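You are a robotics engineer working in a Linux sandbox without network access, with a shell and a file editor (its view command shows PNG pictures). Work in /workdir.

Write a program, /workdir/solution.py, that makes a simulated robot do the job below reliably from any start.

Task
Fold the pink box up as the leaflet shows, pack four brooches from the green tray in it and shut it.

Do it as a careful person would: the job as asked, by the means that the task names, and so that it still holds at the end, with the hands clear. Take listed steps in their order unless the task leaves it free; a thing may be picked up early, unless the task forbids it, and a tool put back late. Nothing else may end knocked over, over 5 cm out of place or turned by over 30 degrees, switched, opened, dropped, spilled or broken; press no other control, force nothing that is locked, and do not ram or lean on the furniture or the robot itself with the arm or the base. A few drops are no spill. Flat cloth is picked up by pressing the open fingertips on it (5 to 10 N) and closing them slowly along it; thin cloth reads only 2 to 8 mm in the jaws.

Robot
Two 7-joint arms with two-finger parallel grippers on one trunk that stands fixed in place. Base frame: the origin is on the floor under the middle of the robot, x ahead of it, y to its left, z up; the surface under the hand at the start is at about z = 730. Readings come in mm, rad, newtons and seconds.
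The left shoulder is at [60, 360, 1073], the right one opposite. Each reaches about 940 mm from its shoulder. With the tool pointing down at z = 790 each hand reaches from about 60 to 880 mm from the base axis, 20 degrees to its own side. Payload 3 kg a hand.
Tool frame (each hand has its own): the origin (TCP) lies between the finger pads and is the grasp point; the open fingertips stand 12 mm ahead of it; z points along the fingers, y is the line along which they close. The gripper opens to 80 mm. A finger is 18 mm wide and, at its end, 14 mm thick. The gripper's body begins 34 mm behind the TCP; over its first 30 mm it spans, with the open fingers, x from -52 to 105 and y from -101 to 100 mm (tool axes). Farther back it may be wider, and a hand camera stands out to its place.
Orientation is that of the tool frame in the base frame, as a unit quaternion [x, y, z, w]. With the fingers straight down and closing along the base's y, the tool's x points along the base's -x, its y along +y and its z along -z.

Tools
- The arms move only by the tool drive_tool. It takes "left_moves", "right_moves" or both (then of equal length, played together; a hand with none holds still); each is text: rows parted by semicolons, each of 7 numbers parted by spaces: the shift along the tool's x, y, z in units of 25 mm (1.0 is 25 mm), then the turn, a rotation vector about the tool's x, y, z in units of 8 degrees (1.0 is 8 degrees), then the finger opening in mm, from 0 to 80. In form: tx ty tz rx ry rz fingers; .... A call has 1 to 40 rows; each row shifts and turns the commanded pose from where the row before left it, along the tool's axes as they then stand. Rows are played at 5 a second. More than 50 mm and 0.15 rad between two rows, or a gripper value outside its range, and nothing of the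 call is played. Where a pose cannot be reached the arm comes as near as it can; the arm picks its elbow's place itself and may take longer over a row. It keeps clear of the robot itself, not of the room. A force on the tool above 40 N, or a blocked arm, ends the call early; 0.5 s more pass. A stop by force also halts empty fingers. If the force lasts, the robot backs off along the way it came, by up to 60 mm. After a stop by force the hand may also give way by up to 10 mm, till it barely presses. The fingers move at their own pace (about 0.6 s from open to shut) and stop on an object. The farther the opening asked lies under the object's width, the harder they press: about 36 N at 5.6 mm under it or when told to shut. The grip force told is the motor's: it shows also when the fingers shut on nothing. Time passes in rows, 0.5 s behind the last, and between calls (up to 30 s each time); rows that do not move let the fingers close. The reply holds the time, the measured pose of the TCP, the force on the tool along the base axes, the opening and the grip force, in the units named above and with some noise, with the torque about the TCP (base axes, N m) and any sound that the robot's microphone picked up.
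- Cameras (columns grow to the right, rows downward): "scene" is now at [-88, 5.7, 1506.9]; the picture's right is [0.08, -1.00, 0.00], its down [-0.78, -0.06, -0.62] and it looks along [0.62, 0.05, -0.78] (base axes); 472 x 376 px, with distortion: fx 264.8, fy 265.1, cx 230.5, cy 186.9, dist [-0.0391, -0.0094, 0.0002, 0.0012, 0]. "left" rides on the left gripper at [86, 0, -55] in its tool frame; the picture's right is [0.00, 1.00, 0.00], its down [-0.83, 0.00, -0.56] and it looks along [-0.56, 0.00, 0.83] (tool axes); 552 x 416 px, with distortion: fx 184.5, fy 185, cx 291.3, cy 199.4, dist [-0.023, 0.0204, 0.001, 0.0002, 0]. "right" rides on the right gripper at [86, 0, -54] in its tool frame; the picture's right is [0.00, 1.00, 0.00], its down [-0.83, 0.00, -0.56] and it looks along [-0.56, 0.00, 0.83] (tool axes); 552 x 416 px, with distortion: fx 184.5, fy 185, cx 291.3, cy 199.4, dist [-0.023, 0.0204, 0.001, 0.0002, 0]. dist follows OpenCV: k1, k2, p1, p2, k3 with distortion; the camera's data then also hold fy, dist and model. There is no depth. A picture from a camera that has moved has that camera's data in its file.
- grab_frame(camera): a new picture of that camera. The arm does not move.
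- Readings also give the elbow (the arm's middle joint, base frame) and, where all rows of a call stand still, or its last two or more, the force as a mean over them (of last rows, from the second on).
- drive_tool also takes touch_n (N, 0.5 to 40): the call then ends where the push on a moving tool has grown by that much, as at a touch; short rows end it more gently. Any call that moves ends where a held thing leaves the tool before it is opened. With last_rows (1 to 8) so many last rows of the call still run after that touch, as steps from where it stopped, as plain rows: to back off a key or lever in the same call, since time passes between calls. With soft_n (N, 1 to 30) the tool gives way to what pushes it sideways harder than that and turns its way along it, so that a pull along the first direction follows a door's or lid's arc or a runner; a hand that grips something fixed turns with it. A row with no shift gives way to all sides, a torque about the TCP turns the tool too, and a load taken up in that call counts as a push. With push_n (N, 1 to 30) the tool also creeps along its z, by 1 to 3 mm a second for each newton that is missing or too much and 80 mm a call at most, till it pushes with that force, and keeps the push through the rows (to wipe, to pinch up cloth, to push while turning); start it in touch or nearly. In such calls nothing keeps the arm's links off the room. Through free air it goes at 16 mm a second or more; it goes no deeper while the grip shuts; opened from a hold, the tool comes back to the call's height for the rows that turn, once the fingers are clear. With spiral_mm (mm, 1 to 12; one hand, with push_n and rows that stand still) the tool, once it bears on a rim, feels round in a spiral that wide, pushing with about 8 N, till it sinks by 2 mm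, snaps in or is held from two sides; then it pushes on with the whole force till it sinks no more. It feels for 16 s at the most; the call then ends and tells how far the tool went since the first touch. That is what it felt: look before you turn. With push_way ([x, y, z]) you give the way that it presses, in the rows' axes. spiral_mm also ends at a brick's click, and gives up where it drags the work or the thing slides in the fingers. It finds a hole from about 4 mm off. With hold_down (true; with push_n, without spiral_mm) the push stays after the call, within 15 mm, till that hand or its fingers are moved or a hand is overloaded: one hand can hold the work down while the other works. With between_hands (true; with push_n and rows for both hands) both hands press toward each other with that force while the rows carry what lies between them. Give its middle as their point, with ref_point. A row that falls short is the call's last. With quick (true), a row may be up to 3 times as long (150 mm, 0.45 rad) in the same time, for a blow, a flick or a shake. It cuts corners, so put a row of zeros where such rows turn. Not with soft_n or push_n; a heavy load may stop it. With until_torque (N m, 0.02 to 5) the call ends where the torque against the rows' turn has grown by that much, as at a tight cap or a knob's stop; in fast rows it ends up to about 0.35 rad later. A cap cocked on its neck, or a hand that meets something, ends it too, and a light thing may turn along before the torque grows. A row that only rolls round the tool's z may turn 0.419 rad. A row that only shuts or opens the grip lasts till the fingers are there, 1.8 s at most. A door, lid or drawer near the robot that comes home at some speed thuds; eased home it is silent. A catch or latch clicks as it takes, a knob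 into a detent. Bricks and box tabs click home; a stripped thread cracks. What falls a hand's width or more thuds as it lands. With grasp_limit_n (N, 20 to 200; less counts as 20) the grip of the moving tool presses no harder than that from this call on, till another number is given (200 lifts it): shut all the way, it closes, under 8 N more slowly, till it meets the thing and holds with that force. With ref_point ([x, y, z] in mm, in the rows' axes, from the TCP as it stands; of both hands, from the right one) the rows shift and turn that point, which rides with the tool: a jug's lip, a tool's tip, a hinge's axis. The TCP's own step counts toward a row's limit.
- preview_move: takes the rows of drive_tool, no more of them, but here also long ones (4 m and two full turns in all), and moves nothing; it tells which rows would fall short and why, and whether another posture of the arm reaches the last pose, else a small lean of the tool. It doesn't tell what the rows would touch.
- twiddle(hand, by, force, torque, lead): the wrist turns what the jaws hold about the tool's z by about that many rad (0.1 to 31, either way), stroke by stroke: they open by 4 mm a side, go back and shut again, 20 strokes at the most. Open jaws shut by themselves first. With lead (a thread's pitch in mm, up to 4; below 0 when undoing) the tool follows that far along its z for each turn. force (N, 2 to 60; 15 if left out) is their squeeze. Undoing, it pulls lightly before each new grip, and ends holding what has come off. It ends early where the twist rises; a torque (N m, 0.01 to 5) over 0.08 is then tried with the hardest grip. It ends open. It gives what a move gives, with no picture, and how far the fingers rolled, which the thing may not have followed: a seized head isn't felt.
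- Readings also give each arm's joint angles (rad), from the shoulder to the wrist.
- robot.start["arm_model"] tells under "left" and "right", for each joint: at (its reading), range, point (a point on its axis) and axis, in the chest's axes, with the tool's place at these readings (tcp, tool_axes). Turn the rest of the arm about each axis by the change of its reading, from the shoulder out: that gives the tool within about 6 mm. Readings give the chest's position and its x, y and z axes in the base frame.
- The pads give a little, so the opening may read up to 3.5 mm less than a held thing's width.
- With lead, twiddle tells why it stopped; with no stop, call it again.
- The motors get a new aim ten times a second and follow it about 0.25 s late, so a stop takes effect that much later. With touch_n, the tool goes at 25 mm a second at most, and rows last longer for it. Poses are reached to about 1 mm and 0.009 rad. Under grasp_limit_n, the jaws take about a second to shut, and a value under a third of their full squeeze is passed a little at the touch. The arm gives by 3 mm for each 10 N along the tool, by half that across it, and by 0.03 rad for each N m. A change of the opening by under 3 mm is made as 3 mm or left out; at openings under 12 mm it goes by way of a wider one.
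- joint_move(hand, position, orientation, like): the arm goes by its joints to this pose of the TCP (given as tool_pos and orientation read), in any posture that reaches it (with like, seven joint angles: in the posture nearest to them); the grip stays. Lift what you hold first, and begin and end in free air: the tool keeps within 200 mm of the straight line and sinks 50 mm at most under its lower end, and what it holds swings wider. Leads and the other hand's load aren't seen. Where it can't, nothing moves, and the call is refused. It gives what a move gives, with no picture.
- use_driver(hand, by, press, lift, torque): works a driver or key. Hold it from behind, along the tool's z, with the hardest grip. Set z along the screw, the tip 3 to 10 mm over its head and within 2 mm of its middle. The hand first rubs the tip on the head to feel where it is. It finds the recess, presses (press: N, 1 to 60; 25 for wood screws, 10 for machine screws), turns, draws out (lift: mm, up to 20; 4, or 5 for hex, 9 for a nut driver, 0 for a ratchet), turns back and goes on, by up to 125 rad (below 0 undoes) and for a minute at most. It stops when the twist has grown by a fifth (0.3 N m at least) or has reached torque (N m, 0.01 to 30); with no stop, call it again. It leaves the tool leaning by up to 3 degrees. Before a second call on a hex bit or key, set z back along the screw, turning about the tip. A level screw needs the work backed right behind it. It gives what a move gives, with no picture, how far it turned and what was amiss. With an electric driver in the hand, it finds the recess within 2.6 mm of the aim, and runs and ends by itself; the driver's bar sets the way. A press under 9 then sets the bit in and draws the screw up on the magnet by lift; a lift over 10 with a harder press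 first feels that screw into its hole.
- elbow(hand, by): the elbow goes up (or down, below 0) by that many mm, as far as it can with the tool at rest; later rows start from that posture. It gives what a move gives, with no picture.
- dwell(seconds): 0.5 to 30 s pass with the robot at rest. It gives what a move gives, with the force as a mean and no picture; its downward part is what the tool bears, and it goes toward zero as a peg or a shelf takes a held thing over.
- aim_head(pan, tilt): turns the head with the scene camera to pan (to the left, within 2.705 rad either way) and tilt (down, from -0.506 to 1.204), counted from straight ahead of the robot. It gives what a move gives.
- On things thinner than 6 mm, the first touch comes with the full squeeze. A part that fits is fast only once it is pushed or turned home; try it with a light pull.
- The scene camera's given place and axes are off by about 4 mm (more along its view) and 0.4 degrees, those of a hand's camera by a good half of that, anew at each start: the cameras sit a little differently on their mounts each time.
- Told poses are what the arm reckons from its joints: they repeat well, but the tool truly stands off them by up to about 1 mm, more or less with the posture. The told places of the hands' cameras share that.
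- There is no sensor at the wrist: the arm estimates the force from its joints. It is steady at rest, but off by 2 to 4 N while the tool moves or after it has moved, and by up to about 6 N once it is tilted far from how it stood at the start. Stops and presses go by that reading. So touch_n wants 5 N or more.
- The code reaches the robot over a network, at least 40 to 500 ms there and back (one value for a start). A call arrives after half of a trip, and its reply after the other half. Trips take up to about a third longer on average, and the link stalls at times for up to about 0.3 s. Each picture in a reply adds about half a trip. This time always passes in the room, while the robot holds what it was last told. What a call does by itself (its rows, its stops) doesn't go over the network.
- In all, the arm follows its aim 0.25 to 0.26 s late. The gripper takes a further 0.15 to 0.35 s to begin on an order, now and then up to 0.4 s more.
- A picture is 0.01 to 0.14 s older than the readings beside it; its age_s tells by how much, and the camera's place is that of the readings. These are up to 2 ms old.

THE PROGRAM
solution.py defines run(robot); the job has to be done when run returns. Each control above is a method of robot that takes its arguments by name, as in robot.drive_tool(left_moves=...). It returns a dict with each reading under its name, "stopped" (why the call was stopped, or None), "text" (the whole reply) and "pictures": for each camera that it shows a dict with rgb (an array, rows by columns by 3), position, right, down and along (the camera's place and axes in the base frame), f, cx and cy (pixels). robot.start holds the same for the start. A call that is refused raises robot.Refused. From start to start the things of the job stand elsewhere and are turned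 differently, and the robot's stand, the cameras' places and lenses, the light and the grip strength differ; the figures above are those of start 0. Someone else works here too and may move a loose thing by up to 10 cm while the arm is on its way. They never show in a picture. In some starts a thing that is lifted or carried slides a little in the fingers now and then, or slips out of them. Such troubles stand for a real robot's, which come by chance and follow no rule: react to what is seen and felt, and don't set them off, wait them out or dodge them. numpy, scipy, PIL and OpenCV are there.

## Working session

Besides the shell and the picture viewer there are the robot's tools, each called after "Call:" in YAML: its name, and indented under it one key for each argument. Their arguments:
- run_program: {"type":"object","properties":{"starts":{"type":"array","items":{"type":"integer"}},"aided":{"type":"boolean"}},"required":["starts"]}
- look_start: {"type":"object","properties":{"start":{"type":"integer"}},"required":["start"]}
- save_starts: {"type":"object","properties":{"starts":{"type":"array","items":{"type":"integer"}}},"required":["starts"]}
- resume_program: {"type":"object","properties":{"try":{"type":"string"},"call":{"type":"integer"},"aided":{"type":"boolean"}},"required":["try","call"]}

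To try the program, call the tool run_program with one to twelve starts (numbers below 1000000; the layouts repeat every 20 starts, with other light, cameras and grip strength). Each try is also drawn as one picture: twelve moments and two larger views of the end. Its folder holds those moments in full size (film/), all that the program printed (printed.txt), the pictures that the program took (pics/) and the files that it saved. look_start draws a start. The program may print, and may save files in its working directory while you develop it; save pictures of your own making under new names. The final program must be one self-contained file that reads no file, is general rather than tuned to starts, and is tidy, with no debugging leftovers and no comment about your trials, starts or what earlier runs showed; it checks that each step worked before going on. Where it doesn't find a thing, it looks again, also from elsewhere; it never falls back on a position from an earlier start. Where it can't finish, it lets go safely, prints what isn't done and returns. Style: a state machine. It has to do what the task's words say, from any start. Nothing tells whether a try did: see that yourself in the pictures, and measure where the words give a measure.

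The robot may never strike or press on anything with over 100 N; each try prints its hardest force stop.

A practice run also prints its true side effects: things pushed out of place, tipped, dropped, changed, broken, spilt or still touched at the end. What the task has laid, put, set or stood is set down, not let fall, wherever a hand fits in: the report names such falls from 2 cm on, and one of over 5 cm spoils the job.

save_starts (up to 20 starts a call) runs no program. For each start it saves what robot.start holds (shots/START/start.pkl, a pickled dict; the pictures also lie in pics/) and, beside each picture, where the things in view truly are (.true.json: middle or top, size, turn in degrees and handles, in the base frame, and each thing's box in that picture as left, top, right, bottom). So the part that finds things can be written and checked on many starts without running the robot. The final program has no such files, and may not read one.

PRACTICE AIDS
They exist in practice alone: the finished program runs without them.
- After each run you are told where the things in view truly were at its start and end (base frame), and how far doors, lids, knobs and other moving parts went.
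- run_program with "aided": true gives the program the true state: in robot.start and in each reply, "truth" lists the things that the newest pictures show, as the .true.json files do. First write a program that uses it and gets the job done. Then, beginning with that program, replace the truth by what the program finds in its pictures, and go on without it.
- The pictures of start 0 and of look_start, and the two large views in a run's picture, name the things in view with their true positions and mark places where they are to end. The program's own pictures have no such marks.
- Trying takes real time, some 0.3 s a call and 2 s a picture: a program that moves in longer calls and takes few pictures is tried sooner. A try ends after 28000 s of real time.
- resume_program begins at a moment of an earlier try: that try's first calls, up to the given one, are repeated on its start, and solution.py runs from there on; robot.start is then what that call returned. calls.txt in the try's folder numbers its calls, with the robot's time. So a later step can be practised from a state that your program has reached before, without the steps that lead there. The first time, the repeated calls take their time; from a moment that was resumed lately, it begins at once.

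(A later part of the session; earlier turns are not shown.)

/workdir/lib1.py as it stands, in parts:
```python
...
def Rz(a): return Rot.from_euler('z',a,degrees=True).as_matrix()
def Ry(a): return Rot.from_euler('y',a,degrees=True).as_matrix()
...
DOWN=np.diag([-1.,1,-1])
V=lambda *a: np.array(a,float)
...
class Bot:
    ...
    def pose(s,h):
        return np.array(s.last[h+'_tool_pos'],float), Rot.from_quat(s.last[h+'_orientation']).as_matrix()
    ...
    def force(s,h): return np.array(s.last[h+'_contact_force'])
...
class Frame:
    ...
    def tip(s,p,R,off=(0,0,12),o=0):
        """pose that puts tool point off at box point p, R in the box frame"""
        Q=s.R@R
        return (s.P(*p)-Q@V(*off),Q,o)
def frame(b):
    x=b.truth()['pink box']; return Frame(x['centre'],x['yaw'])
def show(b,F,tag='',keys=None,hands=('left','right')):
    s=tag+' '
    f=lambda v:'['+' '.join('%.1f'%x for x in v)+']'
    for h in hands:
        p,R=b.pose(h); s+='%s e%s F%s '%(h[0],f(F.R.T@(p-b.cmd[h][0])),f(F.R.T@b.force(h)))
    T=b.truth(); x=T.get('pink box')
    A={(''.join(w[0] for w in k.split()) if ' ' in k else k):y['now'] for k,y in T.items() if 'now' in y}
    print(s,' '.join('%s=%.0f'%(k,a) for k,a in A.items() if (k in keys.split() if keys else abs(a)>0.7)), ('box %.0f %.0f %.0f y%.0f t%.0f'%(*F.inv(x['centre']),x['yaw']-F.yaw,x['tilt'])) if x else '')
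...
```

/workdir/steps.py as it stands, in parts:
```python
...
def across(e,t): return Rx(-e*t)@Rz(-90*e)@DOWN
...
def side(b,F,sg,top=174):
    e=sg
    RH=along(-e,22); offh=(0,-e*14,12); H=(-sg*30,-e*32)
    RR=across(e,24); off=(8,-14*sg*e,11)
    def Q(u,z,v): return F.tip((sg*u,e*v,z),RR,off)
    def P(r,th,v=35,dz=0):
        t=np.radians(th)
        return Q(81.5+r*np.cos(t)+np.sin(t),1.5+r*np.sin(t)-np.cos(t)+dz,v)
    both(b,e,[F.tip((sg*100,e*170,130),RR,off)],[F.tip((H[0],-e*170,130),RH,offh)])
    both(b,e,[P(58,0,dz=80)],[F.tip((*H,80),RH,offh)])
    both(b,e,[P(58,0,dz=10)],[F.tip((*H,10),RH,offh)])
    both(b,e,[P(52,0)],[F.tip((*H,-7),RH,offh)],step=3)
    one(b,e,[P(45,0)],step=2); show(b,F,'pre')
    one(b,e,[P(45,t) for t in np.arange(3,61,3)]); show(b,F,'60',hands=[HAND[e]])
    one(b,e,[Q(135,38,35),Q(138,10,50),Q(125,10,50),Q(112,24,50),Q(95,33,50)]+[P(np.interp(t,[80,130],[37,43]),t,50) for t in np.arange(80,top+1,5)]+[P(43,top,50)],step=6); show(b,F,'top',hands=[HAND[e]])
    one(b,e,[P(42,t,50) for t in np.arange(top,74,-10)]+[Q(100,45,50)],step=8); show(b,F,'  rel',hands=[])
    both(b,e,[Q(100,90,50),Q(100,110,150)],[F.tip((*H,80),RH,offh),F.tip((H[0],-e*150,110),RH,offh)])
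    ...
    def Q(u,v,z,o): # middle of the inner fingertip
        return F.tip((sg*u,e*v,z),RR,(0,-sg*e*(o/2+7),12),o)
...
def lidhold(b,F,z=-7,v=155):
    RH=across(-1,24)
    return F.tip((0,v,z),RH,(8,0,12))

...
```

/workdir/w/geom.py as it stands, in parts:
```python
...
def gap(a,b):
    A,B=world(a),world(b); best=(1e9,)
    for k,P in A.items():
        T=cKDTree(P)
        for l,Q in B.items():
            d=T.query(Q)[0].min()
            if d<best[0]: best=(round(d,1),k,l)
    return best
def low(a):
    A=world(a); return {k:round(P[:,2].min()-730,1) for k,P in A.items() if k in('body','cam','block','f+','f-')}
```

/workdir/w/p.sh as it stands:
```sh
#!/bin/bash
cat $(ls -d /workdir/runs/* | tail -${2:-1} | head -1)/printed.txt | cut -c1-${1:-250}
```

```bash
cd /workdir; w/p.sh 170 | sed 's/rbe=74//;s/lbe=74//;s/rs=89//;s/ls=89//;s/iw=9.//;s/wt=8.//' | head -60
```

```text
[536. 117. 730.] -1.0
hold l e[-0.7 -0.2 0.9] F[-0.5 0.6 0.4] r e[0.7 0.6 10.3] F[-2.1 -2.6 14.1]       box 1 1 1 y0 t0
  table [-0.1 -0.7  1. ] [ 0.2 -1.7  1.7]
   a-L 6.0 de -0.0 df 2.9 ez 0.9 fz 2.4
   a-L 4.5 de 0.2 df 3.9 ez 1.1 fz 2.7
   a-L 3.0 de 0.3 df 3.5 ez 1.0 fz 2.7
   a-L 1.5 de 1.1 df 6.5 ez 1.1 fz 2.5
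   a-L 0.0 de 2.3 df 8.8 ez 1.2 fz 1.6
  hinge 2.2 pre 2.2
52 l e[1.5 1.3 1.2] F[7.5 4.0 1.1]  rlw=46      box 2 2 2 y1 t0
out l e[-0.1 -0.2 -0.1] F[0.8 1.9 -0.1]  rlw=19      box 2 2 2 y1 t0
72 l e[2.0 -0.6 2.4] F[5.2 -0.9 2.7]  rlw=64      box 2 2 2 y1 t0
a l e[1.0 0.1 0.5] F[6.8 0.6 -1.4]  rlw=124      box 2 2 2 y1 t0
b l e[0.8 -0.0 1.2] F[4.4 -0.0 -0.5]  rlw=147      box 2 2 2 y1 t0
z 16 l e[0.2 0.1 0.5] F[4.2 -0.7 2.2]  rlw=160      box 2 2 2 y1 t0
z 12 l e[-0.9 0.1 0.4] F[-1.4 0.5 3.5]  rlw=167      box 2 2 2 y1 t0
rel  rlw=87      box 2 2 2 y1 t0
STOPPED stopped in row 3 (left hand): the force on the tool passed its limit at 40 N (the readings are from after the 
  table [0. 0. 0.] [-0.3  2.4  0.7]
   a-L 6.0 de -0.7 df 1.3 ez 1.1 fz 3.0
STOPPED stopped in row 1 (left hand): the force on the tool passed its limit at 40 N (the readings are from after the 
   a-L 4.5 de 0.0 df 0.4 ez 0.0 fz -0.4
   a-L 3.0 de 0.7 df 1.8 ez 1.1 fz 2.9
   a-L 1.5 de 0.4 df 1.5 ez 1.0 fz 3.4
   a-L 0.0 de 0.5 df 3.2 ez 0.8 fz 4.9
STOPPED stopped in row 1 (left hand): the force on the tool passed its limit at 40 N (the readings are from after the 
   a-L -1.5 de 0.0 df 1.2 ez 0.0 fz -2.2
   a-L -3.0 de 1.1 df 2.4 ez 1.0 fz 1.4
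   a-L -4.5 de 0.8 df 0.9 ez 1.2 fz 1.3
STOPPED stopped in row 1 (left hand): the force on the tool passed its limit at 40 N (the readings are from after the 
   a-L -6.0 de 0.0 df -0.8 ez 0.0 fz -1.6
   a-L -7.5 de -0.4 df 0.4 ez 0.9 fz 2.2
   a-L -9.0 de 0.4 df 1.2 ez 1.0 fz 1.9
   a-L -10.5 de -0.3 df 0.3 ez 0.9 fz 2.3
   a-L -12.0 de 0.7 df 2.6 ez 0.9 fz 4.3
STOPPED stopped in row 1 (left hand): the force on the tool passed its limit at 40 N (the readings are from after the 
   a-L -13.5 de 0.0 df 0.3 ez 0.0 fz 0.2
  hinge -13.5 pre 0.0
52 l e[-0.2 -0.1 -0.2] F[-0.8 1.4 -0.6]  llw=1  rlw=87     box 9 -1 2 y-3 t0
out l e[0.2 -0.2 0.2] F[0.9 1.4 0.0]  llw=1  rlw=87     box 9 -1 2 y-3 t0
72 l e[-0.1 -0.2 0.2] F[-0.3 1.8 -1.2]  llw=1  rlw=87     box 9 -1 2 y-3 t0
a l e[0.4 0.3 0.0] F[-0.7 0.9 0.4]  llw=1  rlw=87     box 9 -1 2 y-3 t0
b l e[0.1 -0.1 0.0] F[-2.0 2.7 0.7]  llw=1  rlw=87     box 10 -1 1 y-3 t0
z 16 l e[-0.4 -0.5 0.2] F[-0.7 2.4 -0.3]  llw=1  rlw=87     box 10 -1 2 y-3 t0
z 12 l e[-0.3 -0.1 0.1] F[-0.1 1.3 1.2]  llw=1  rlw=87     box 10 -1 2 y-3 t0
rel  llw=1  rlw=87     box 10 -1 2 y-3 t0
  table [0.2 0.5 1.2] [-0.1  1.6  3.7]
   a-L 6.0 de 1.5 df 3.4 ez 1.1 fz 4.6
   a-L 4.5 de 0.5 df 3.5 ez 1.2 fz 5.6
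   a-L 3.0 de 1.4 df 5.0 ez 1.1 fz 5.8
   a-L 1.5 de 0.7 df 5.2 ez 1.0 fz 5.5
   a-L 0.0 de 0.4 df 4.7 ez 1.1 fz 4.8
   a-L -1.5 de 1.1 df 5.3 ez 1.0 fz 6.1
   a-L -3.0 de 0.7 df 5.1 ez 1.2 fz 4.0
   a-L -4.5 de 1.1 df 2.1 ez 1.1 fz 0.4
   a-L -6.0 de 1.1 df 5.4 ez 1.0 fz 4.8
   a-L -7.5 de 0.7 df 4.8 ez 1.1 fz 5.3
   a-L -9.0 de 1.6 df 4.2 ez 1.1 fz 4.2
   a-L -10.5 de 1.4 df 5.4 ez 1.0 fz 5.3
   a-L -12.0 de 1.3 df 5.0 ez 1.1 fz 3.8
```

```bash
cd /workdir; grep -n . runs/027_start17/calls.txt | sed -n '80,104p' | tr '\n' ';'; cat > main.py <<'E'
def trial(b,F,Q,out,L,key,dzs):
    hand='left'
    go=lambda w,**k: b.go(**{hand:w},**k)
    err=lambda: b.pose(hand)[0]-b.cmd[hand][0]
    go([Q(L+9,70),Q(L+9,8)],step=30)
    go([Q(L+9,2)],step=2); go([Q(L+9,-1.5)],step=1); zt=-1.5+err()[2]; print('table',zt,b.force(hand))
    for dz in dzs:
        z=zt+dz
        go([Q(L+9,z+2),Q(L+7,z)],step=1.5); e0=err(); f0=b.force(hand)
        a=L+7
        for i in range(8):
            a-=2
            go([Q(a,z)],step=2)
            de=(err()-e0)@out; df=(b.force(hand)-f0)@out
            if 0.5*(df+4.5*de)>8: break
        print('dz',dz,'a-L %.1f de %.1f df %.1f ez %.1f fz %.1f'%(a-L,de,df,err()[2],b.force(hand)[2]))
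        h=a+err()@out-L; r=L-max(err()@out,2.5)
        def P(r,th,dz):
            t=np.radians(th); return Q(h+r*np.cos(t)+np.sin(t),1.5+r*np.sin(t)-1.5*np.cos(t)+dz)
        go([P(r,t,z) for t in np.arange(4,13,4)]); show(b,F,'12',keys=key)
        go([P(r+8,12,z)],step=2); go([Q(L+9,8)])
    go([Q(L+9,70)])
def run(robot):
    b=Bot(robot); F=frame(b); print(F.c,F.yaw)
    b.go(left=[F.tip((60,260,140),across(1,24))],right=[F.tip((0,-20,130),across(-1,24))])
    b.go(right=[lidhold(b,F,90),lidhold(b,F,10)]); b.go(right=[lidhold(b,F)],step=3); show(b,F,'hold')
    sg=-1
    trial(b,F,lambda a,z: F.tip((sg*(76.7+a),212,z),across(1,24),(9,-14*sg,12)),F.R@V(sg,0,0),39,'llw',(0.5,1,1.5,2))
    b.go(left=[F.tip((-100,300,80),across(1,10))])
    trial(b,F,lambda a,z: F.tip((0,254+a,z),across(1,0),(-9,0,12)),F.R@V(0,1,0),39.5,'lf',(0.5,1,1.5,2))
E
cat lib1.py steps.py main.py > solution.py
```

```text
80:80 178.1 s drive_tool;81:81 178.8 s drive_tool;82:82 181.8 s drive_tool;83:83 183.9 s drive_tool;84:84 185.7 s drive_tool;85:85 187.6 s drive_tool;86:86 188.8 s drive_tool;87:87 189.8 s drive_tool;88:88 190.5 s drive_tool;89:89 191.3 s drive_tool;90:90 192.0 s drive_tool;91:91 192.8 s drive_tool;92:92 196.0 s drive_tool;93:93 198.3 s drive_tool;94:94 200.7 s drive_tool;95:95 202.7 s drive_tool;96:96 204.0 s drive_tool;97:97 205.2 s drive_tool;98:98 206.1 s drive_tool;99:99 208.8 s drive_tool;100:100 211.6 s drive_tool;101:101 213.3 s drive_tool;102:102 214.6 s drive_tool;103:103 215.8 s drive_tool;104:104 216.8 s drive_tool;
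```

Call:
resume_program:
  try: "runs/024_start17"
  call: 81
  aided: true

```text
start 17: the program ran to its end; ended at 274 s after 91 calls; force stops 0; side effects: brooch box lid is still touched; picture: runs/028_start17/film.png
truly, at the start (base frame, mm): pink box middle [526.0, 114.0, 731.0], turned -5.0 degrees; brooch middle [626.0, -287.0, 746.0], turned 38.0 degrees; pink box inside top [526.0, 115.0, 733.0], turned -5.0 degrees; brooch middle [676.0, -232.0, 746.0], turned -42.0 degrees; brooch middle [570.0, -237.0, 746.0], turned 78.0 degrees; brooch middle [620.0, -181.0, 746.0], turned -2.0 degrees; green tray middle [623.0, -234.0, 735.0], turned 138.0 degrees; pink box right side middle [631.0, 104.0, 731.0], turned to -0.0 degrees (shut 90.0, open 0.0); box leaflet middle [878.0, 152.0, 863.0], turned -95.0 degrees; pink box right back ear middle [640.0, 199.0, 731.0], turned to 0.0 degrees (shut 90.0, open 0.0); pink box right front ear middle [622.0, 7.0, 731.0], turned to -0.0 degrees (shut 90.0, open 0.0); pink box back wall middle [534.0, 210.0, 731.0], turned to -0.0 degrees (shut 90.0, open 0.0); pink box right lid wing middle [638.0, 294.0, 731.0], turned to 0.0 degrees (shut 90.0, open 0.0); pink box front wall middle [517.0, 18.0, 731.0], turned to -0.0 degrees (shut 90.0, open 0.0); pink box wall top middle [514.0, -10.0, 731.0], turned to -0.0 degrees (shut 90.0, open 0.0); pink box lid middle [543.0, 300.0, 731.0], turned to 0.0 degrees (shut 90.0, open 0.0)
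truly, at the end (base frame, mm): pink box middle [537.0, 117.0, 732.0], turned -2.0 degrees; brooch middle [626.0, -287.0, 746.0], turned 38.0 degrees; pink box inside top [537.0, 119.0, 733.0], turned -2.0 degrees; brooch middle [676.0, -232.0, 746.0], turned -42.0 degrees; brooch middle [570.0, -237.0, 746.0], turned 78.0 degrees; brooch middle [620.0, -181.0, 746.0], turned -2.0 degrees; pink box lid middle [542.0, 305.0, 731.0], turned to 0.1 degrees (shut 90.0, open 0.0); pink box back wall middle [540.0, 214.0, 731.0], turned to -0.0 degrees (shut 90.0, open 0.0); pink box lid flap middle [545.0, 391.0, 732.0], turned to 0.6 degrees (shut 90.0, open 0.0); pink box right back ear middle [595.0, 192.0, 756.0], turned to 73.6 degrees (shut 90.0, open 0.0); pink box left back ear middle [484.0, 195.0, 756.0], turned to 73.9 degrees (shut 90.0, open 0.0); pink box right lid wing middle [638.0, 305.0, 732.0], turned to 0.2 degrees (shut 90.0, open 0.0); pink box left lid wing middle [447.0, 310.0, 732.0], turned to 0.1 degrees (shut 90.0, open 0.0); pink box right side middle [619.0, 115.0, 756.0], turned to 89.0 degrees (shut 90.0, open 0.0); pink box left side middle [455.0, 120.0, 756.0], turned to 89.0 degrees (shut 90.0, open 0.0); pink box inner wall middle [535.0, 53.0, 757.0], turned to 93.5 degrees (shut 90.0, open 0.0)
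truly, parts that move: pink box right side turns from 90 (shut) to 0 (open) degrees: -0 at the start, -0 to 89.1 on the way, 89 at the end; pink box right back ear turns from 90 (shut) to 0 (open) degrees: 0 at the start, 0 to 73.6 on the way, 73.6 at the end; pink box right front ear turns from 90 (shut) to 0 (open) degrees: -0 at the start, -0 to 89.6 on the way, 89.6 at the end; pink box back wall turns from 90 (shut) to 0 (open) degrees: -0 at the start, -0.1 to -0 on the way, -0 at the end; pink box right lid wing turns from 90 (shut) to 0 (open) degrees: 0 at the start, 0 to 0.2 on the way, 0.2 at the end; pink box front wall turns from 90 (shut) to 0 (open) degrees: -0 at the start, -0 to 89.4 on the way, 89.4 at the end; pink box wall top turns from 90 (shut) to 0 (open) degrees: -0 at the start, -0 to 85.7 on the way, 85.7 at the end; pink box lid turns from 90 (shut) to 0 (open) degrees: 0 at the start, 0 to 0.1 on the way, 0.1 at the end
[536. 117. 730.] -1.0
hold l e[-0.6 -0.5 0.3] F[-0.8 0.3 -0.2] r e[0.7 0.8 10.3] F[-2.1 -2.7 14.1]  rbe=74 lbe=74 rs=89 ls=89 iw=93 box 1 1 1 y0 t0
table 0.47682472060660075 [0.8 1.9 6.5]
dz 0.5 a-L -5.0 de 2.7 df 7.4 ez 0.0 fz 1.5
12 l e[-2.3 0.6 -0.8] F[-5.6 3.0 -3.3] r e[2.9 0.8 10.2] F[2.2 -1.7 12.7]  llw=10 box 1 1 2 y-1 t0
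dz 1 a-L -5.0 de 2.2 df 7.9 ez 0.0 fz 1.8
12 l e[-2.3 0.3 -0.6] F[-5.8 2.6 -3.7] r e[3.2 1.0 10.2] F[2.3 -2.0 13.4]  llw=9 box 1 1 2 y-1 t0
dz 1.5 a-L -9.0 de 0.5 df 2.4 ez 1.0 fz 3.0
12 l e[-0.1 0.3 0.4] F[-0.2 0.8 -1.8] r e[3.1 1.0 10.2] F[2.6 -1.3 12.9]  llw=0 box 1 1 2 y-1 t0
dz 2 a-L -9.0 de 0.1 df 0.6 ez 0.9 fz -0.4
12 l e[0.0 -0.2 0.1] F[-1.2 1.5 -1.6] r e[3.0 0.9 10.2] F[2.2 -1.5 12.8]  llw=0 box 1 1 2 y-1 t0
table 0.7000000000000455 [1.4 0.5 3.5]
dz 0.5 a-L -1.0 de 2.9 df 4.0 ez 0.8 fz -2.0
12 l e[-0.7 0.2 0.6] F[-0.2 3.0 -2.2] r e[2.9 0.8 10.2] F[1.7 -1.8 13.1]  lf=1 box 1 1 2 y-1 t0
dz 1 a-L -3.0 de 3.4 df 6.6 ez 1.4 fz -1.2
12 l e[-0.2 0.4 1.3] F[0.7 1.9 -0.9] r e[2.7 0.4 10.2] F[1.3 -3.2 13.7]  lf=1 box 1 1 2 y-1 t0
dz 1.5 a-L -3.0 de 3.3 df 9.4 ez 0.5 fz 0.1
12 l e[-0.4 0.3 0.7] F[0.8 3.0 0.6] r e[2.7 0.0 10.4] F[1.1 -3.1 13.2]  lf=1 box 1 0 2 y-1 t0
dz 2 a-L -3.0 de 2.7 df 7.8 ez 0.9 fz 0.4
12 l e[-0.9 0.7 0.7] F[-0.1 1.7 -0.2] r e[2.7 0.0 10.4] F[1.0 -3.7 13.6]  lf=1 box 1 0 2 y-1 t0
```

```bash
cd /workdir; python3 - <<'E'
s=open('main.py').read()
s=s.replace("def trial(b,F,Q,out,L,key,dzs):","def trial(b,F,Q,out,L,key,dzs,N=8):").replace("*de)>8: break","*de)>N: break")
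s=s.replace("go([P(r,t,z) for t in np.arange(4,13,4)]); show(b,F,'12',keys=key)","go([P(r,t,z) for t in np.arange(2,5,2)]); show(b,F,'4',keys=key,hands=[hand]);go([P(r,t,z) for t in np.arange(8,13,4)]); show(b,F,'12',keys=key,hands=[hand])")
s=s[:s.index("    sg=-1")]+'''    b.go(left=[F.tip((0,300,80),across(1,10))])
    print('A'); trial(b,F,lambda a,z: F.tip((0,254+a,z),across(1,0),(-9,0,12)),F.R@V(0,1,0),39.5,'lf',(0.7,),15)
    print('A2'); trial(b,F,lambda a,z: F.tip((0,254+a,z),across(1,3),(-9,0,12)),F.R@V(0,1,0),39.5,'lf',(0.3,),9)
    print('B'); trial(b,F,lambda a,z: F.tip((0,254+a,z),Ry(15)@across(1,0),(-9,14,12)),F.R@V(0,1,0),39.5,'lf',(0.5,),9)
    print('D'); trial(b,F,lambda a,z: F.tip((20,254+a,z),Ry(-20)@DOWN,(9,-14,12)),F.R@V(0,1,0),39.5,'lf',(0.5,),9)
    print('E'); trial(b,F,lambda a,z: F.tip((20,254+a,z),DOWN,(9,-14,12)),F.R@V(0,1,0),39.5,'lf',(0.5,),9)
'''
open('main.py','w').write(s)
E
cat lib1.py steps.py main.py > solution.py
python3 - <<'E'
import sys; sys.path.insert(0,'w')
from geom import *
exec(open('lib1.py').read()); exec(open('steps.py').read())
F=Frame((0,0),0)
h=lidhold(None,F,3)
for R,off in ((Ry(15)@across(1,0),(-9,14,12)),(Ry(-20)@DOWN,(9,-14,12)),(DOWN,(9,-14,12))):
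    p=F.tip((20,290,0),R,off); print(gap(h,p),low(p))
E
```

```text
(np.float64(59.2), 'block', 'block') {'f+': np.float64(0.0), 'f-': np.float64(3.6), 'body': np.float64(25.3), 'cam': np.float64(53.1), 'block': np.float64(51.9)}
(np.float64(14.2), 'block', 'body') {'f+': np.float64(0.0), 'f-': np.float64(0.0), 'body': np.float64(40.8), 'cam': np.float64(23.2), 'block': np.float64(63.7)}
(np.float64(14.2), 'block', 'body') {'f+': np.float64(0.0), 'f-': np.float64(0.0), 'body': np.float64(46.0), 'cam': np.float64(56.0), 'block': np.float64(54.0)}
```

Call:
resume_program:
  try: "runs/024_start17"
  call: 81
  aided: true

```text
start 17: the program ran to its end; ended at 271 s after 86 calls; force stops 1, the hardest at 40 N; side effects: brooch box lid is still touched; picture: runs/029_start17/film.png
truly, at the start (base frame, mm): pink box middle [526.0, 114.0, 731.0], turned -5.0 degrees; brooch middle [626.0, -287.0, 746.0], turned 38.0 degrees; pink box inside top [526.0, 115.0, 733.0], turned -5.0 degrees; brooch middle [676.0, -232.0, 746.0], turned -42.0 degrees; brooch middle [570.0, -237.0, 746.0], turned 78.0 degrees; brooch middle [620.0, -181.0, 746.0], turned -2.0 degrees; green tray middle [623.0, -234.0, 735.0], turned 138.0 degrees; pink box right side middle [631.0, 104.0, 731.0], turned to -0.0 degrees (shut 90.0, open 0.0); box leaflet middle [878.0, 152.0, 863.0], turned -95.0 degrees; pink box right back ear middle [640.0, 199.0, 731.0], turned to 0.0 degrees (shut 90.0, open 0.0); pink box right front ear middle [622.0, 7.0, 731.0], turned to -0.0 degrees (shut 90.0, open 0.0); pink box back wall middle [534.0, 210.0, 731.0], turned to -0.0 degrees (shut 90.0, open 0.0); pink box right lid wing middle [638.0, 294.0, 731.0], turned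 to 0.0 degrees (shut 90.0, open 0.0); pink box front wall middle [517.0, 18.0, 731.0], turned to -0.0 degrees (shut 90.0, open 0.0); pink box wall top middle [514.0, -10.0, 731.0], turned to -0.0 degrees (shut 90.0, open 0.0); pink box lid middle [543.0, 300.0, 731.0], turned to 0.0 degrees (shut 90.0, open 0.0)
truly, at the end (base frame, mm): pink box middle [539.0, 106.0, 732.0], turned -1.0 degrees; brooch middle [626.0, -287.0, 746.0], turned 38.0 degrees; pink box inside top [539.0, 108.0, 733.0], turned -1.0 degrees; brooch middle [676.0, -232.0, 746.0], turned -42.0 degrees; brooch middle [570.0, -237.0, 746.0], turned 78.0 degrees; brooch middle [620.0, -181.0, 746.0], turned -2.0 degrees; pink box lid middle [542.0, 293.0, 731.0], turned to 0.0 degrees (shut 90.0, open 0.0); pink box back wall middle [541.0, 202.0, 731.0], turned to -0.0 degrees (shut 90.0, open 0.0); pink box left lid wing middle [447.0, 298.0, 732.0], turned to 0.3 degrees (shut 90.0, open 0.0); pink box lid flap middle [544.0, 380.0, 732.0], turned to 1.4 degrees (shut 90.0, open 0.0); pink box right lid wing middle [638.0, 295.0, 732.0], turned to 0.2 degrees (shut 90.0, open 0.0); pink box left back ear middle [485.0, 183.0, 756.0], turned to 73.9 degrees (shut 90.0, open 0.0); pink box right back ear middle [596.0, 181.0, 756.0], turned to 73.6 degrees (shut 90.0, open 0.0); pink box left side middle [457.0, 108.0, 756.0], turned to 89.0 degrees (shut 90.0, open 0.0); pink box right side middle [621.0, 104.0, 756.0], turned to 89.0 degrees (shut 90.0, open 0.0); pink box inner wall middle [537.0, 41.0, 757.0], turned to 93.5 degrees (shut 90.0, open 0.0)
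truly, parts that move: pink box right side turns from 90 (shut) to 0 (open) degrees: -0 at the start, -0 to 89.1 on the way, 89 at the end; pink box right back ear turns from 90 (shut) to 0 (open) degrees: 0 at the start, 0 to 73.6 on the way, 73.6 at the end; pink box right front ear turns from 90 (shut) to 0 (open) degrees: -0 at the start, -0 to 89.6 on the way, 89.6 at the end; pink box back wall turns from 90 (shut) to 0 (open) degrees: -0 at the start, -0.1 to -0 on the way, -0 at the end; pink box right lid wing turns from 90 (shut) to 0 (open) degrees: 0 at the start, 0 to 0.2 on the way, 0.2 at the end; pink box front wall turns from 90 (shut) to 0 (open) degrees: -0 at the start, -0 to 89.4 on the way, 89.4 at the end; pink box wall top turns from 90 (shut) to 0 (open) degrees: -0 at the start, -0 to 85.7 on the way, 85.7 at the end; pink box lid turns from 90 (shut) to 0 (open) degrees: 0 at the start, 0 to 0.4 on the way, 0 at the end
[536. 117. 730.] -1.0
hold l e[-0.6 -0.5 0.3] F[-0.8 0.3 -0.2] r e[0.7 0.8 10.3] F[-2.1 -2.7 14.1]  rbe=74 lbe=74 rs=89 ls=89 iw=93 box 1 1 1 y0 t0
A
table 0.6000000000000227 [0.8 2.5 5. ]
dz 0.7 a-L -3.0 de 4.7 df 10.3 ez 0.2 fz 0.2
4 l e[-0.2 3.8 0.0] F[1.1 11.9 -1.2]  lf=4 box 1 0 1 y0 t0
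12 l e[0.0 -1.0 -0.1] F[0.1 3.3 0.1]  lf=1 box 1 0 2 y0 t0
A2
STOPPED stopped in row 4 (left hand): the force on the tool passed its limit at 40 N (the readings are from after the 
table -1.5 [0.1 1.6 0.3]
dz 0.3 a-L -9.0 de 0.4 df -0.4 ez 2.6 fz 7.2
4 l e[1.0 0.3 0.0] F[0.7 3.4 3.2]  lf=1 box 1 -11 2 y0 t0
12 l e[0.3 1.0 -0.4] F[0.3 2.5 -2.0]  lf=1 box 1 -11 2 y0 t0
B
table 0.385423453095882 [-2.2  1.4  8.7]
dz 0.5 a-L -9.0 de 0.3 df 1.3 ez -0.3 fz 1.0
4 l e[-0.1 0.3 -0.4] F[-0.6 4.0 -0.2]  lf=2 box 2 -11 2 y0 t0
12 l e[0.0 0.5 -0.1] F[1.1 1.9 0.8]  lf=1 box 2 -11 2 y0 t0
D
table 0.5455072606380327 [-0.2  1.5  3.8]
dz 0.5 a-L -9.0 de -0.1 df 0.2 ez 0.2 fz -0.2
4 l e[-0.5 0.4 -0.4] F[1.1 2.1 -1.4]  lf=2 box 2 -12 2 y0 t0
12 l e[-0.0 0.5 0.2] F[0.4 1.7 -2.3]  lf=1 box 2 -12 2 y0 t0
E
table 0.6000000000000227 [-2.2  1.6  8.2]
dz 0.5 a-L -9.0 de 0.3 df 1.2 ez -0.4 fz 0.3
4 l e[-0.5 1.0 -0.5] F[2.2 2.9 -0.1]  lf=1 box 3 -11 2 y0 t0
12 l e[-0.6 0.5 -0.7] F[1.8 2.6 -1.6]  lf=1 box 3 -11 2 y0 t0
```

```bash
cd /workdir; cat > main.py <<'E'
def trial(b,F,Q,out,L,key,dzs,N=9,step=4):
    hand='left'
    go=lambda w,**k: b.go(**{hand:w},**k)
    err=lambda: b.pose(hand)[0]-b.cmd[hand][0]
    go([Q(L-14,70),Q(L-14,10)],step=30)
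    go([Q(L-14,1)],step=2); zt=1+err()[2]-3; print('table %.1f'%zt,b.force(hand))
    go([Q(L-14,8),Q(L+9,8)],step=10)
    for dz in dzs:
        z=zt+dz
        go([Q(L+9,z+2),Q(L+7,z)],step=1.5); e0=err(); f0=b.force(hand)
        a=L+7
        for i in range(8):
            a-=2
            go([Q(a,z)],step=2)
            de=(err()-e0)@out; df=(b.force(hand)-f0)@out
            if 0.5*(df+4.5*de)>N: break
        print('dz',dz,'a-L %.1f de %.1f df %.1f ez %.1f fz %.1f'%(a-L,de,df,err()[2],b.force(hand)[2]))
        h=a+err()@out-L; r=L-max(err()@out,2.5)
        def P(r,th,dz):
            t=np.radians(th); return Q(h+r*np.cos(t)+np.sin(t),1.5+r*np.sin(t)-1.5*np.cos(t)+dz)
        go([P(r,t,z) for t in np.arange(step,13,step)]); show(b,F,'12',keys=key,hands=[hand])
        b.go(left=[P(r,12,z)]*10);show(b,F,'later',keys=key,hands=[hand])
        go([P(r+8,12,z)],step=2); go([Q(L+9,8)])
    go([Q(L+9,70)])
def run(robot):
    b=Bot(robot); F=frame(b); print(F.c,F.yaw)
    b.go(left=[F.tip((60,260,140),across(1,24))],right=[F.tip((0,-20,130),across(-1,24))])
    b.go(right=[lidhold(b,F,90,145),lidhold(b,F,10,145)]); b.go(right=[lidhold(b,F,-7,145)],step=3); show(b,F,'hold')
    b.go(left=[F.tip((0,300,80),across(1,10))])
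    o=F.R@V(0,1,0)
    print('A'); trial(b,F,lambda a,z: F.tip((0,254+a,z),across(1,0),(-9,0,12)),o,39.5,'lf',(0.5,))
    print('B'); trial(b,F,lambda a,z: F.tip((0,254+a,z),Ry(15)@across(1,0),(-9,14,12)),o,39.5,'lf',(0.5,))
    print('D'); trial(b,F,lambda a,z: F.tip((40,254+a,z),Ry(-20)@DOWN,(9,-14,12)),o,39.5,'lf',(0.5,))
    print('E'); trial(b,F,lambda a,z: F.tip((40,254+a,z),DOWN,(9,-14,12)),o,39.5,'lf',(0.5,))
    print('G'); trial(b,F,lambda a,z: F.tip((0,254+a,z),Rz(-30)@across(1,0),(-9,-14,12)),o,39.5,'lf',(0.5,))
E
cat lib1.py steps.py main.py > solution.py
python3 - <<'E'
import sys; sys.path.insert(0,'w')
from geom import *
exec(open('lib1.py').read()); exec(open('steps.py').read())
F=Frame((0,0),0)
h=lidhold(None,F,3,145)
for R,off in ((Ry(-20)@DOWN,(9,-14,12)),(DOWN,(9,-14,12))):
    p=F.tip((40,279,0),R,off); print(gap(h,p),low(p))
R=Rz(-30)@across(1,0)
print([ (x,y,(R@V(x,y,0))[1].round(1)) for x in (-9,9) for y in (-14,14)])
E
```

```text
(np.float64(13.2), 'block', 'body') {'f+': np.float64(0.0), 'f-': np.float64(0.0), 'body': np.float64(40.8), 'cam': np.float64(23.2), 'block': np.float64(63.7)}
(np.float64(15.3), 'block', 'body') {'f+': np.float64(0.0), 'f-': np.float64(0.0), 'body': np.float64(46.0), 'cam': np.float64(56.0), 'block': np.float64(54.0)}
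[(-9, -14, np.float64(-0.8)), (-9, 14, np.float64(-14.8)), (9, -14, np.float64(14.8)), (9, 14, np.float64(0.8))]
```

```bash
cd /workdir; sed -i 's/Rz(-30)@across(1,0),(-9,-14,12)/Rz(-30)@across(1,0),(-9,14,12)/' main.py; cat lib1.py steps.py main.py > solution.py
```

```text
(no output)
```

Call:
resume_program:
  try: "runs/024_start17"
  call: 81
  aided: true

```text
start 17: the program ran to its end; ended at 275 s after 73 calls; force stops 0; side effects: brooch box lid is still touched; picture: runs/030_start17/film.png
truly, at the start (base frame, mm): pink box middle [526.0, 114.0, 731.0], turned -5.0 degrees; brooch middle [626.0, -287.0, 746.0], turned 38.0 degrees; pink box inside top [526.0, 115.0, 733.0], turned -5.0 degrees; brooch middle [676.0, -232.0, 746.0], turned -42.0 degrees; brooch middle [570.0, -237.0, 746.0], turned 78.0 degrees; brooch middle [620.0, -181.0, 746.0], turned -2.0 degrees; green tray middle [623.0, -234.0, 735.0], turned 138.0 degrees; pink box right side middle [631.0, 104.0, 731.0], turned to -0.0 degrees (shut 90.0, open 0.0); box leaflet middle [878.0, 152.0, 863.0], turned -95.0 degrees; pink box right back ear middle [640.0, 199.0, 731.0], turned to 0.0 degrees (shut 90.0, open 0.0); pink box right front ear middle [622.0, 7.0, 731.0], turned to -0.0 degrees (shut 90.0, open 0.0); pink box back wall middle [534.0, 210.0, 731.0], turned to -0.0 degrees (shut 90.0, open 0.0); pink box right lid wing middle [638.0, 294.0, 731.0], turned to 0.0 degrees (shut 90.0, open 0.0); pink box front wall middle [517.0, 18.0, 731.0], turned to -0.0 degrees (shut 90.0, open 0.0); pink box wall top middle [514.0, -10.0, 731.0], turned to -0.0 degrees (shut 90.0, open 0.0); pink box lid middle [543.0, 300.0, 731.0], turned to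 0.0 degrees (shut 90.0, open 0.0)
truly, at the end (base frame, mm): pink box middle [537.0, 118.0, 732.0], turned -1.0 degrees; brooch middle [626.0, -287.0, 746.0], turned 38.0 degrees; pink box inside top [537.0, 120.0, 733.0], turned -1.0 degrees; brooch middle [676.0, -232.0, 746.0], turned -42.0 degrees; brooch middle [570.0, -237.0, 746.0], turned 78.0 degrees; brooch middle [620.0, -181.0, 746.0], turned -2.0 degrees; pink box lid middle [541.0, 305.0, 731.0], turned to 0.1 degrees (shut 90.0, open 0.0); pink box back wall middle [539.0, 214.0, 731.0], turned to -0.1 degrees (shut 90.0, open 0.0); pink box right back ear middle [594.0, 193.0, 756.0], turned to 73.6 degrees (shut 90.0, open 0.0); pink box left back ear middle [483.0, 195.0, 756.0], turned to 73.9 degrees (shut 90.0, open 0.0); pink box lid flap middle [542.0, 391.0, 731.0], turned to -0.0 degrees (shut 90.0, open 0.0); pink box right lid wing middle [636.0, 306.0, 732.0], turned to 0.2 degrees (shut 90.0, open 0.0); pink box left lid wing middle [445.0, 310.0, 732.0], turned to 0.3 degrees (shut 90.0, open 0.0); pink box right side middle [619.0, 116.0, 756.0], turned to 89.0 degrees (shut 90.0, open 0.0); pink box left side middle [455.0, 119.0, 756.0], turned to 89.0 degrees (shut 90.0, open 0.0); pink box inner wall middle [536.0, 53.0, 757.0], turned to 93.5 degrees (shut 90.0, open 0.0)
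truly, parts that move: pink box right side turns from 90 (shut) to 0 (open) degrees: -0 at the start, -0 to 89.1 on the way, 89 at the end; pink box right back ear turns from 90 (shut) to 0 (open) degrees: 0 at the start, 0 to 73.6 on the way, 73.6 at the end; pink box right front ear turns from 90 (shut) to 0 (open) degrees: -0 at the start, -0 to 89.6 on the way, 89.6 at the end; pink box back wall turns from 90 (shut) to 0 (open) degrees: -0 at the start, -0.1 to -0 on the way, -0.1 at the end; pink box right lid wing turns from 90 (shut) to 0 (open) degrees: 0 at the start, 0 to 0.2 on the way, 0.2 at the end; pink box front wall turns from 90 (shut) to 0 (open) degrees: -0 at the start, -0 to 89.4 on the way, 89.4 at the end; pink box wall top turns from 90 (shut) to 0 (open) degrees: -0 at the start, -0 to 85.7 on the way, 85.7 at the end; pink box lid turns from 90 (shut) to 0 (open) degrees: 0 at the start, 0 to 0.1 on the way, 0.1 at the end
[536. 117. 730.] -1.0
hold l e[-0.4 -0.6 0.1] F[-0.8 0.3 0.1] r e[0.5 0.8 10.3] F[-2.5 -3.1 14.1]  rbe=74 lbe=74 rs=89 ls=89 iw=93 box 1 1 1 y0 t0
A
table 0.4 [-0.9  3.5  4.9]
dz 0.5 a-L -1.0 de 3.0 df 7.6 ez 0.4 fz 0.4
12 l e[-0.8 -0.6 -0.4] F[1.5 2.7 -0.4]  lf=1 box 1 1 2 y0 t0
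later l e[-0.7 -0.5 -0.3] F[1.3 2.8 -0.4]  lf=1 box 1 1 2 y0 t0
B
table -0.2 [-1.4  0.7  7.5]
dz 0.5 a-L -3.0 de 4.4 df 9.1 ez 0.3 fz 2.2
12 l e[0.0 3.7 -0.5] F[-1.0 10.5 -0.6]  lf=9 box 1 1 1 y0 t0
later l e[0.0 3.6 -0.5] F[-0.7 10.5 -0.3]  lf=9 box 1 1 1 y0 t0
D
table 0.4 [-0.7  2.7  5.2]
dz 0.5 a-L -3.0 de 3.5 df 5.6 ez 0.2 fz 0.4
12 l e[0.4 3.4 -0.8] F[2.1 8.8 -3.3]  lf=10 box 1 1 2 y0 t0
later l e[0.4 3.4 -0.7] F[1.9 8.7 -3.5]  lf=10 box 1 1 2 y0 t0
E
table 0.4 [-0.8  3.4  6.4]
dz 0.5 a-L -3.0 de 3.0 df 7.3 ez 0.0 fz 0.8
12 l e[0.2 3.3 -0.1] F[2.0 8.7 -0.7]  lf=11 box 1 1 2 y0 t0
later l e[0.2 3.2 0.0] F[2.0 8.6 -0.3]  lf=11 box 1 1 2 y0 t0
G
table 0.3 [-1.1  2.5  8.3]
dz 0.5 a-L -3.0 de 3.1 df 7.0 ez 0.1 fz -0.1
12 l e[0.5 3.0 -0.8] F[2.9 10.1 -3.3]  lf=9 box 1 1 2 y0 t0
later l e[0.5 3.0 -0.7] F[2.5 9.8 -3.0]  lf=9 box 1 1 2 y0 t0
```

```bash
cd /workdir; python3 - <<'E'
s=open('main.py').read()
s=s.replace("        b.go(left=[P(r,12,z)]*10);show(b,F,'later',keys=key,hands=[hand])\n","")
s=s.replace("print('dz',dz,'a-L %.1f de %.1f df %.1f ez %.1f fz %.1f'%(a-L,de,df,err()[2],b.force(hand)[2]))","print('dz',dz,'a-L %.1f de %.1f ez %.1f'%(a-L,de,err()[2]),end=' ')")
s=s.replace("hands=[hand])","hands=[])")
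s=s[:s.index("    print('A')")]+'''    Z=(0.7,1.3,1.9,2.4)
    print('G'); trial(b,F,lambda a,z: F.tip((0,254+a,z),Rz(-30)@across(1,0),(-9,14,12)),o,39.5,'lf',Z)
    print('B7'); trial(b,F,lambda a,z: F.tip((0,254+a,z),Ry(7)@across(1,0),(-9,14,12)),o,39.5,'lf',Z)
    sg=1
    print('W0'); trial(b,F,lambda a,z: F.tip((sg*(76.7+a),222,z),across(1,0),(9,-14*sg,12)),F.R@V(sg,0,0),39,'rlw',Z)
    print('W10'); trial(b,F,lambda a,z: F.tip((sg*(76.7+a),222,z),across(1,10),(9,-14*sg,12)),F.R@V(sg,0,0),39,'rlw',Z)
'''
open('main.py','w').write(s)
E
cat lib1.py steps.py main.py > solution.py
```

```text
(no output)
```

Call:
resume_program:
  try: "runs/024_start17"
  call: 81
  aided: true

```text
start 17: the program ran to its end; ended at 370 s after 187 calls; force stops 1, the hardest at 40 N; side effects: none; picture: runs/031_start17/film.png
truly, at the start (base frame, mm): pink box middle [526.0, 114.0, 731.0], turned -5.0 degrees; brooch middle [626.0, -287.0, 746.0], turned 38.0 degrees; pink box inside top [526.0, 115.0, 733.0], turned -5.0 degrees; brooch middle [676.0, -232.0, 746.0], turned -42.0 degrees; brooch middle [570.0, -237.0, 746.0], turned 78.0 degrees; brooch middle [620.0, -181.0, 746.0], turned -2.0 degrees; green tray middle [623.0, -234.0, 735.0], turned 138.0 degrees; pink box right side middle [631.0, 104.0, 731.0], turned to -0.0 degrees (shut 90.0, open 0.0); box leaflet middle [878.0, 152.0, 863.0], turned -95.0 degrees; pink box right back ear middle [640.0, 199.0, 731.0], turned to 0.0 degrees (shut 90.0, open 0.0); pink box right front ear middle [622.0, 7.0, 731.0], turned to -0.0 degrees (shut 90.0, open 0.0); pink box back wall middle [534.0, 210.0, 731.0], turned to -0.0 degrees (shut 90.0, open 0.0); pink box right lid wing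 middle [638.0, 294.0, 731.0], turned to 0.0 degrees (shut 90.0, open 0.0); pink box front wall middle [517.0, 18.0, 731.0], turned to -0.0 degrees (shut 90.0, open 0.0); pink box wall top middle [514.0, -10.0, 731.0], turned to -0.0 degrees (shut 90.0, open 0.0); pink box lid middle [543.0, 300.0, 731.0], turned to 0.0 degrees (shut 90.0, open 0.0)
truly, at the end (base frame, mm): pink box middle [535.0, 116.0, 732.0], turned 2.0 degrees; brooch middle [626.0, -287.0, 746.0], turned 38.0 degrees; pink box inside top [535.0, 118.0, 733.0], turned 2.0 degrees; brooch middle [676.0, -232.0, 746.0], turned -42.0 degrees; brooch middle [570.0, -237.0, 746.0], turned 78.0 degrees; brooch middle [620.0, -181.0, 746.0], turned -2.0 degrees; pink box lid middle [529.0, 303.0, 731.0], turned to 0.0 degrees (shut 90.0, open 0.0); pink box back wall middle [532.0, 212.0, 732.0], turned to -0.0 degrees (shut 90.0, open 0.0); pink box right back ear middle [588.0, 194.0, 756.0], turned to 73.5 degrees (shut 90.0, open 0.0); pink box right lid wing middle [624.0, 309.0, 732.0], turned to 0.0 degrees (shut 90.0, open 0.0); pink box left back ear middle [477.0, 190.0, 756.0], turned to 73.8 degrees (shut 90.0, open 0.0); pink box left lid wing middle [433.0, 303.0, 732.0], turned to 0.3 degrees (shut 90.0, open 0.0); pink box lid flap middle [526.0, 389.0, 732.0], turned to 0.0 degrees (shut 90.0, open 0.0); pink box right side middle [617.0, 118.0, 756.0], turned to 89.0 degrees (shut 90.0, open 0.0); pink box left side middle [453.0, 113.0, 756.0], turned to 88.9 degrees (shut 90.0, open 0.0); pink box inner wall middle [537.0, 51.0, 757.0], turned to 93.6 degrees (shut 90.0, open 0.0)
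truly, parts that move: pink box right side turns from 90 (shut) to 0 (open) degrees: -0 at the start, -0 to 89.1 on the way, 89 at the end; pink box right back ear turns from 90 (shut) to 0 (open) degrees: 0 at the start, 0 to 73.6 on the way, 73.5 at the end; pink box right front ear turns from 90 (shut) to 0 (open) degrees: -0 at the start, -0 to 89.6 on the way, 89.6 at the end; pink box back wall turns from 90 (shut) to 0 (open) degrees: -0 at the start, -0.1 to -0 on the way, -0 at the end; pink box right lid wing turns from 90 (shut) to 0 (open) degrees: 0 at the start, -0.1 to 0.7 on the way, 0 at the end; pink box front wall turns from 90 (shut) to 0 (open) degrees: -0 at the start, -0 to 89.4 on the way, 89.4 at the end; pink box wall top turns from 90 (shut) to 0 (open) degrees: -0 at the start, -0 to 85.7 on the way, 85.7 at the end; pink box lid turns from 90 (shut) to 0 (open) degrees: 0 at the start, -0.1 to 0.1 on the way, 0 at the end
[536. 117. 730.] -1.0
hold l e[-0.6 -0.3 0.5] F[-0.1 1.3 -0.3] r e[0.7 1.1 10.3] F[-2.8 -2.7 13.7]  rbe=74 lbe=74 rs=89 ls=89 iw=93 box 1 1 1 y0 t0
G
table 0.3 [-2.1  1.1  6.7]
dz 0.7 a-L -1.0 de 2.5 ez 1.0 12  lf=10 box 1 1 2 y0 t0
dz 1.3 a-L -3.0 de 3.7 ez 0.9 12  lf=11 box 1 1 1 y0 t0
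dz 1.9 a-L -3.0 de 3.4 ez 0.6 12  lf=0 box 1 1 2 y0 t0
dz 2.4 a-L -3.0 de 3.1 ez 0.2 12  lf=0 box 1 1 2 y0 t0
B7
table -0.3 [-1.8 -0.3  6.6]
dz 0.7 a-L -3.0 de 3.9 ez 0.1 12  lf=7 box 2 0 2 y0 t0
dz 1.3 a-L -3.0 de 3.9 ez 0.2 12  lf=8 box 2 0 1 y0 t0
dz 1.9 a-L -3.0 de 3.2 ez 0.3 12  lf=10 box 2 0 1 y0 t0
dz 2.4 a-L -3.0 de 3.0 ez 0.0 12  lf=10 box 2 0 1 y0 t0
W0
STOPPED stopped in row 8 (right hand): the force on the tool passed its limit at 40 N (the readings are from after the
  >> the left forearm leant on something, up to 9 N
SHORT left 5.8
STOPPED stopped in row 5 (left hand): the arm was blocked (arm near the other arm); the commanded pose is now the meas
  >> the left forearm leant on something, up to 6 N
table -2.0 [ 0.5  0.  -0.2]
dz 0.7 a-L -9.0 de 0.1 ez 2.0 12  rlw=1 box -3 -3 2 y3 t0
dz 1.3 a-L -9.0 de -0.0 ez 1.3 12  rlw=1 box -3 -2 2 y3 t0
dz 1.9 a-L -9.0 de 0.8 ez 0.6 12  rlw=1 box -2 -2 2 y3 t0
dz 2.4 a-L -9.0 de -0.2 ez 0.2 12  rlw=1 box -2 -2 2 y3 t0
W10
table -0.2 [-0.9  2.4  4.8]
dz 0.7 a-L -9.0 de 0.4 ez 0.1 12  rlw=0 box -2 -2 2 y3 t0
dz 1.3 a-L -9.0 de -0.6 ez -0.1 12  rlw=0 box -2 -2 2 y3 t0
dz 1.9 a-L -9.0 de 0.1 ez -0.7 12  rlw=0 box -2 -1 2 y3 t0
dz 2.4 a-L -9.0 de -0.7 ez 0.0 12  rlw=0 box -2 -1 2 y3 t0
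```

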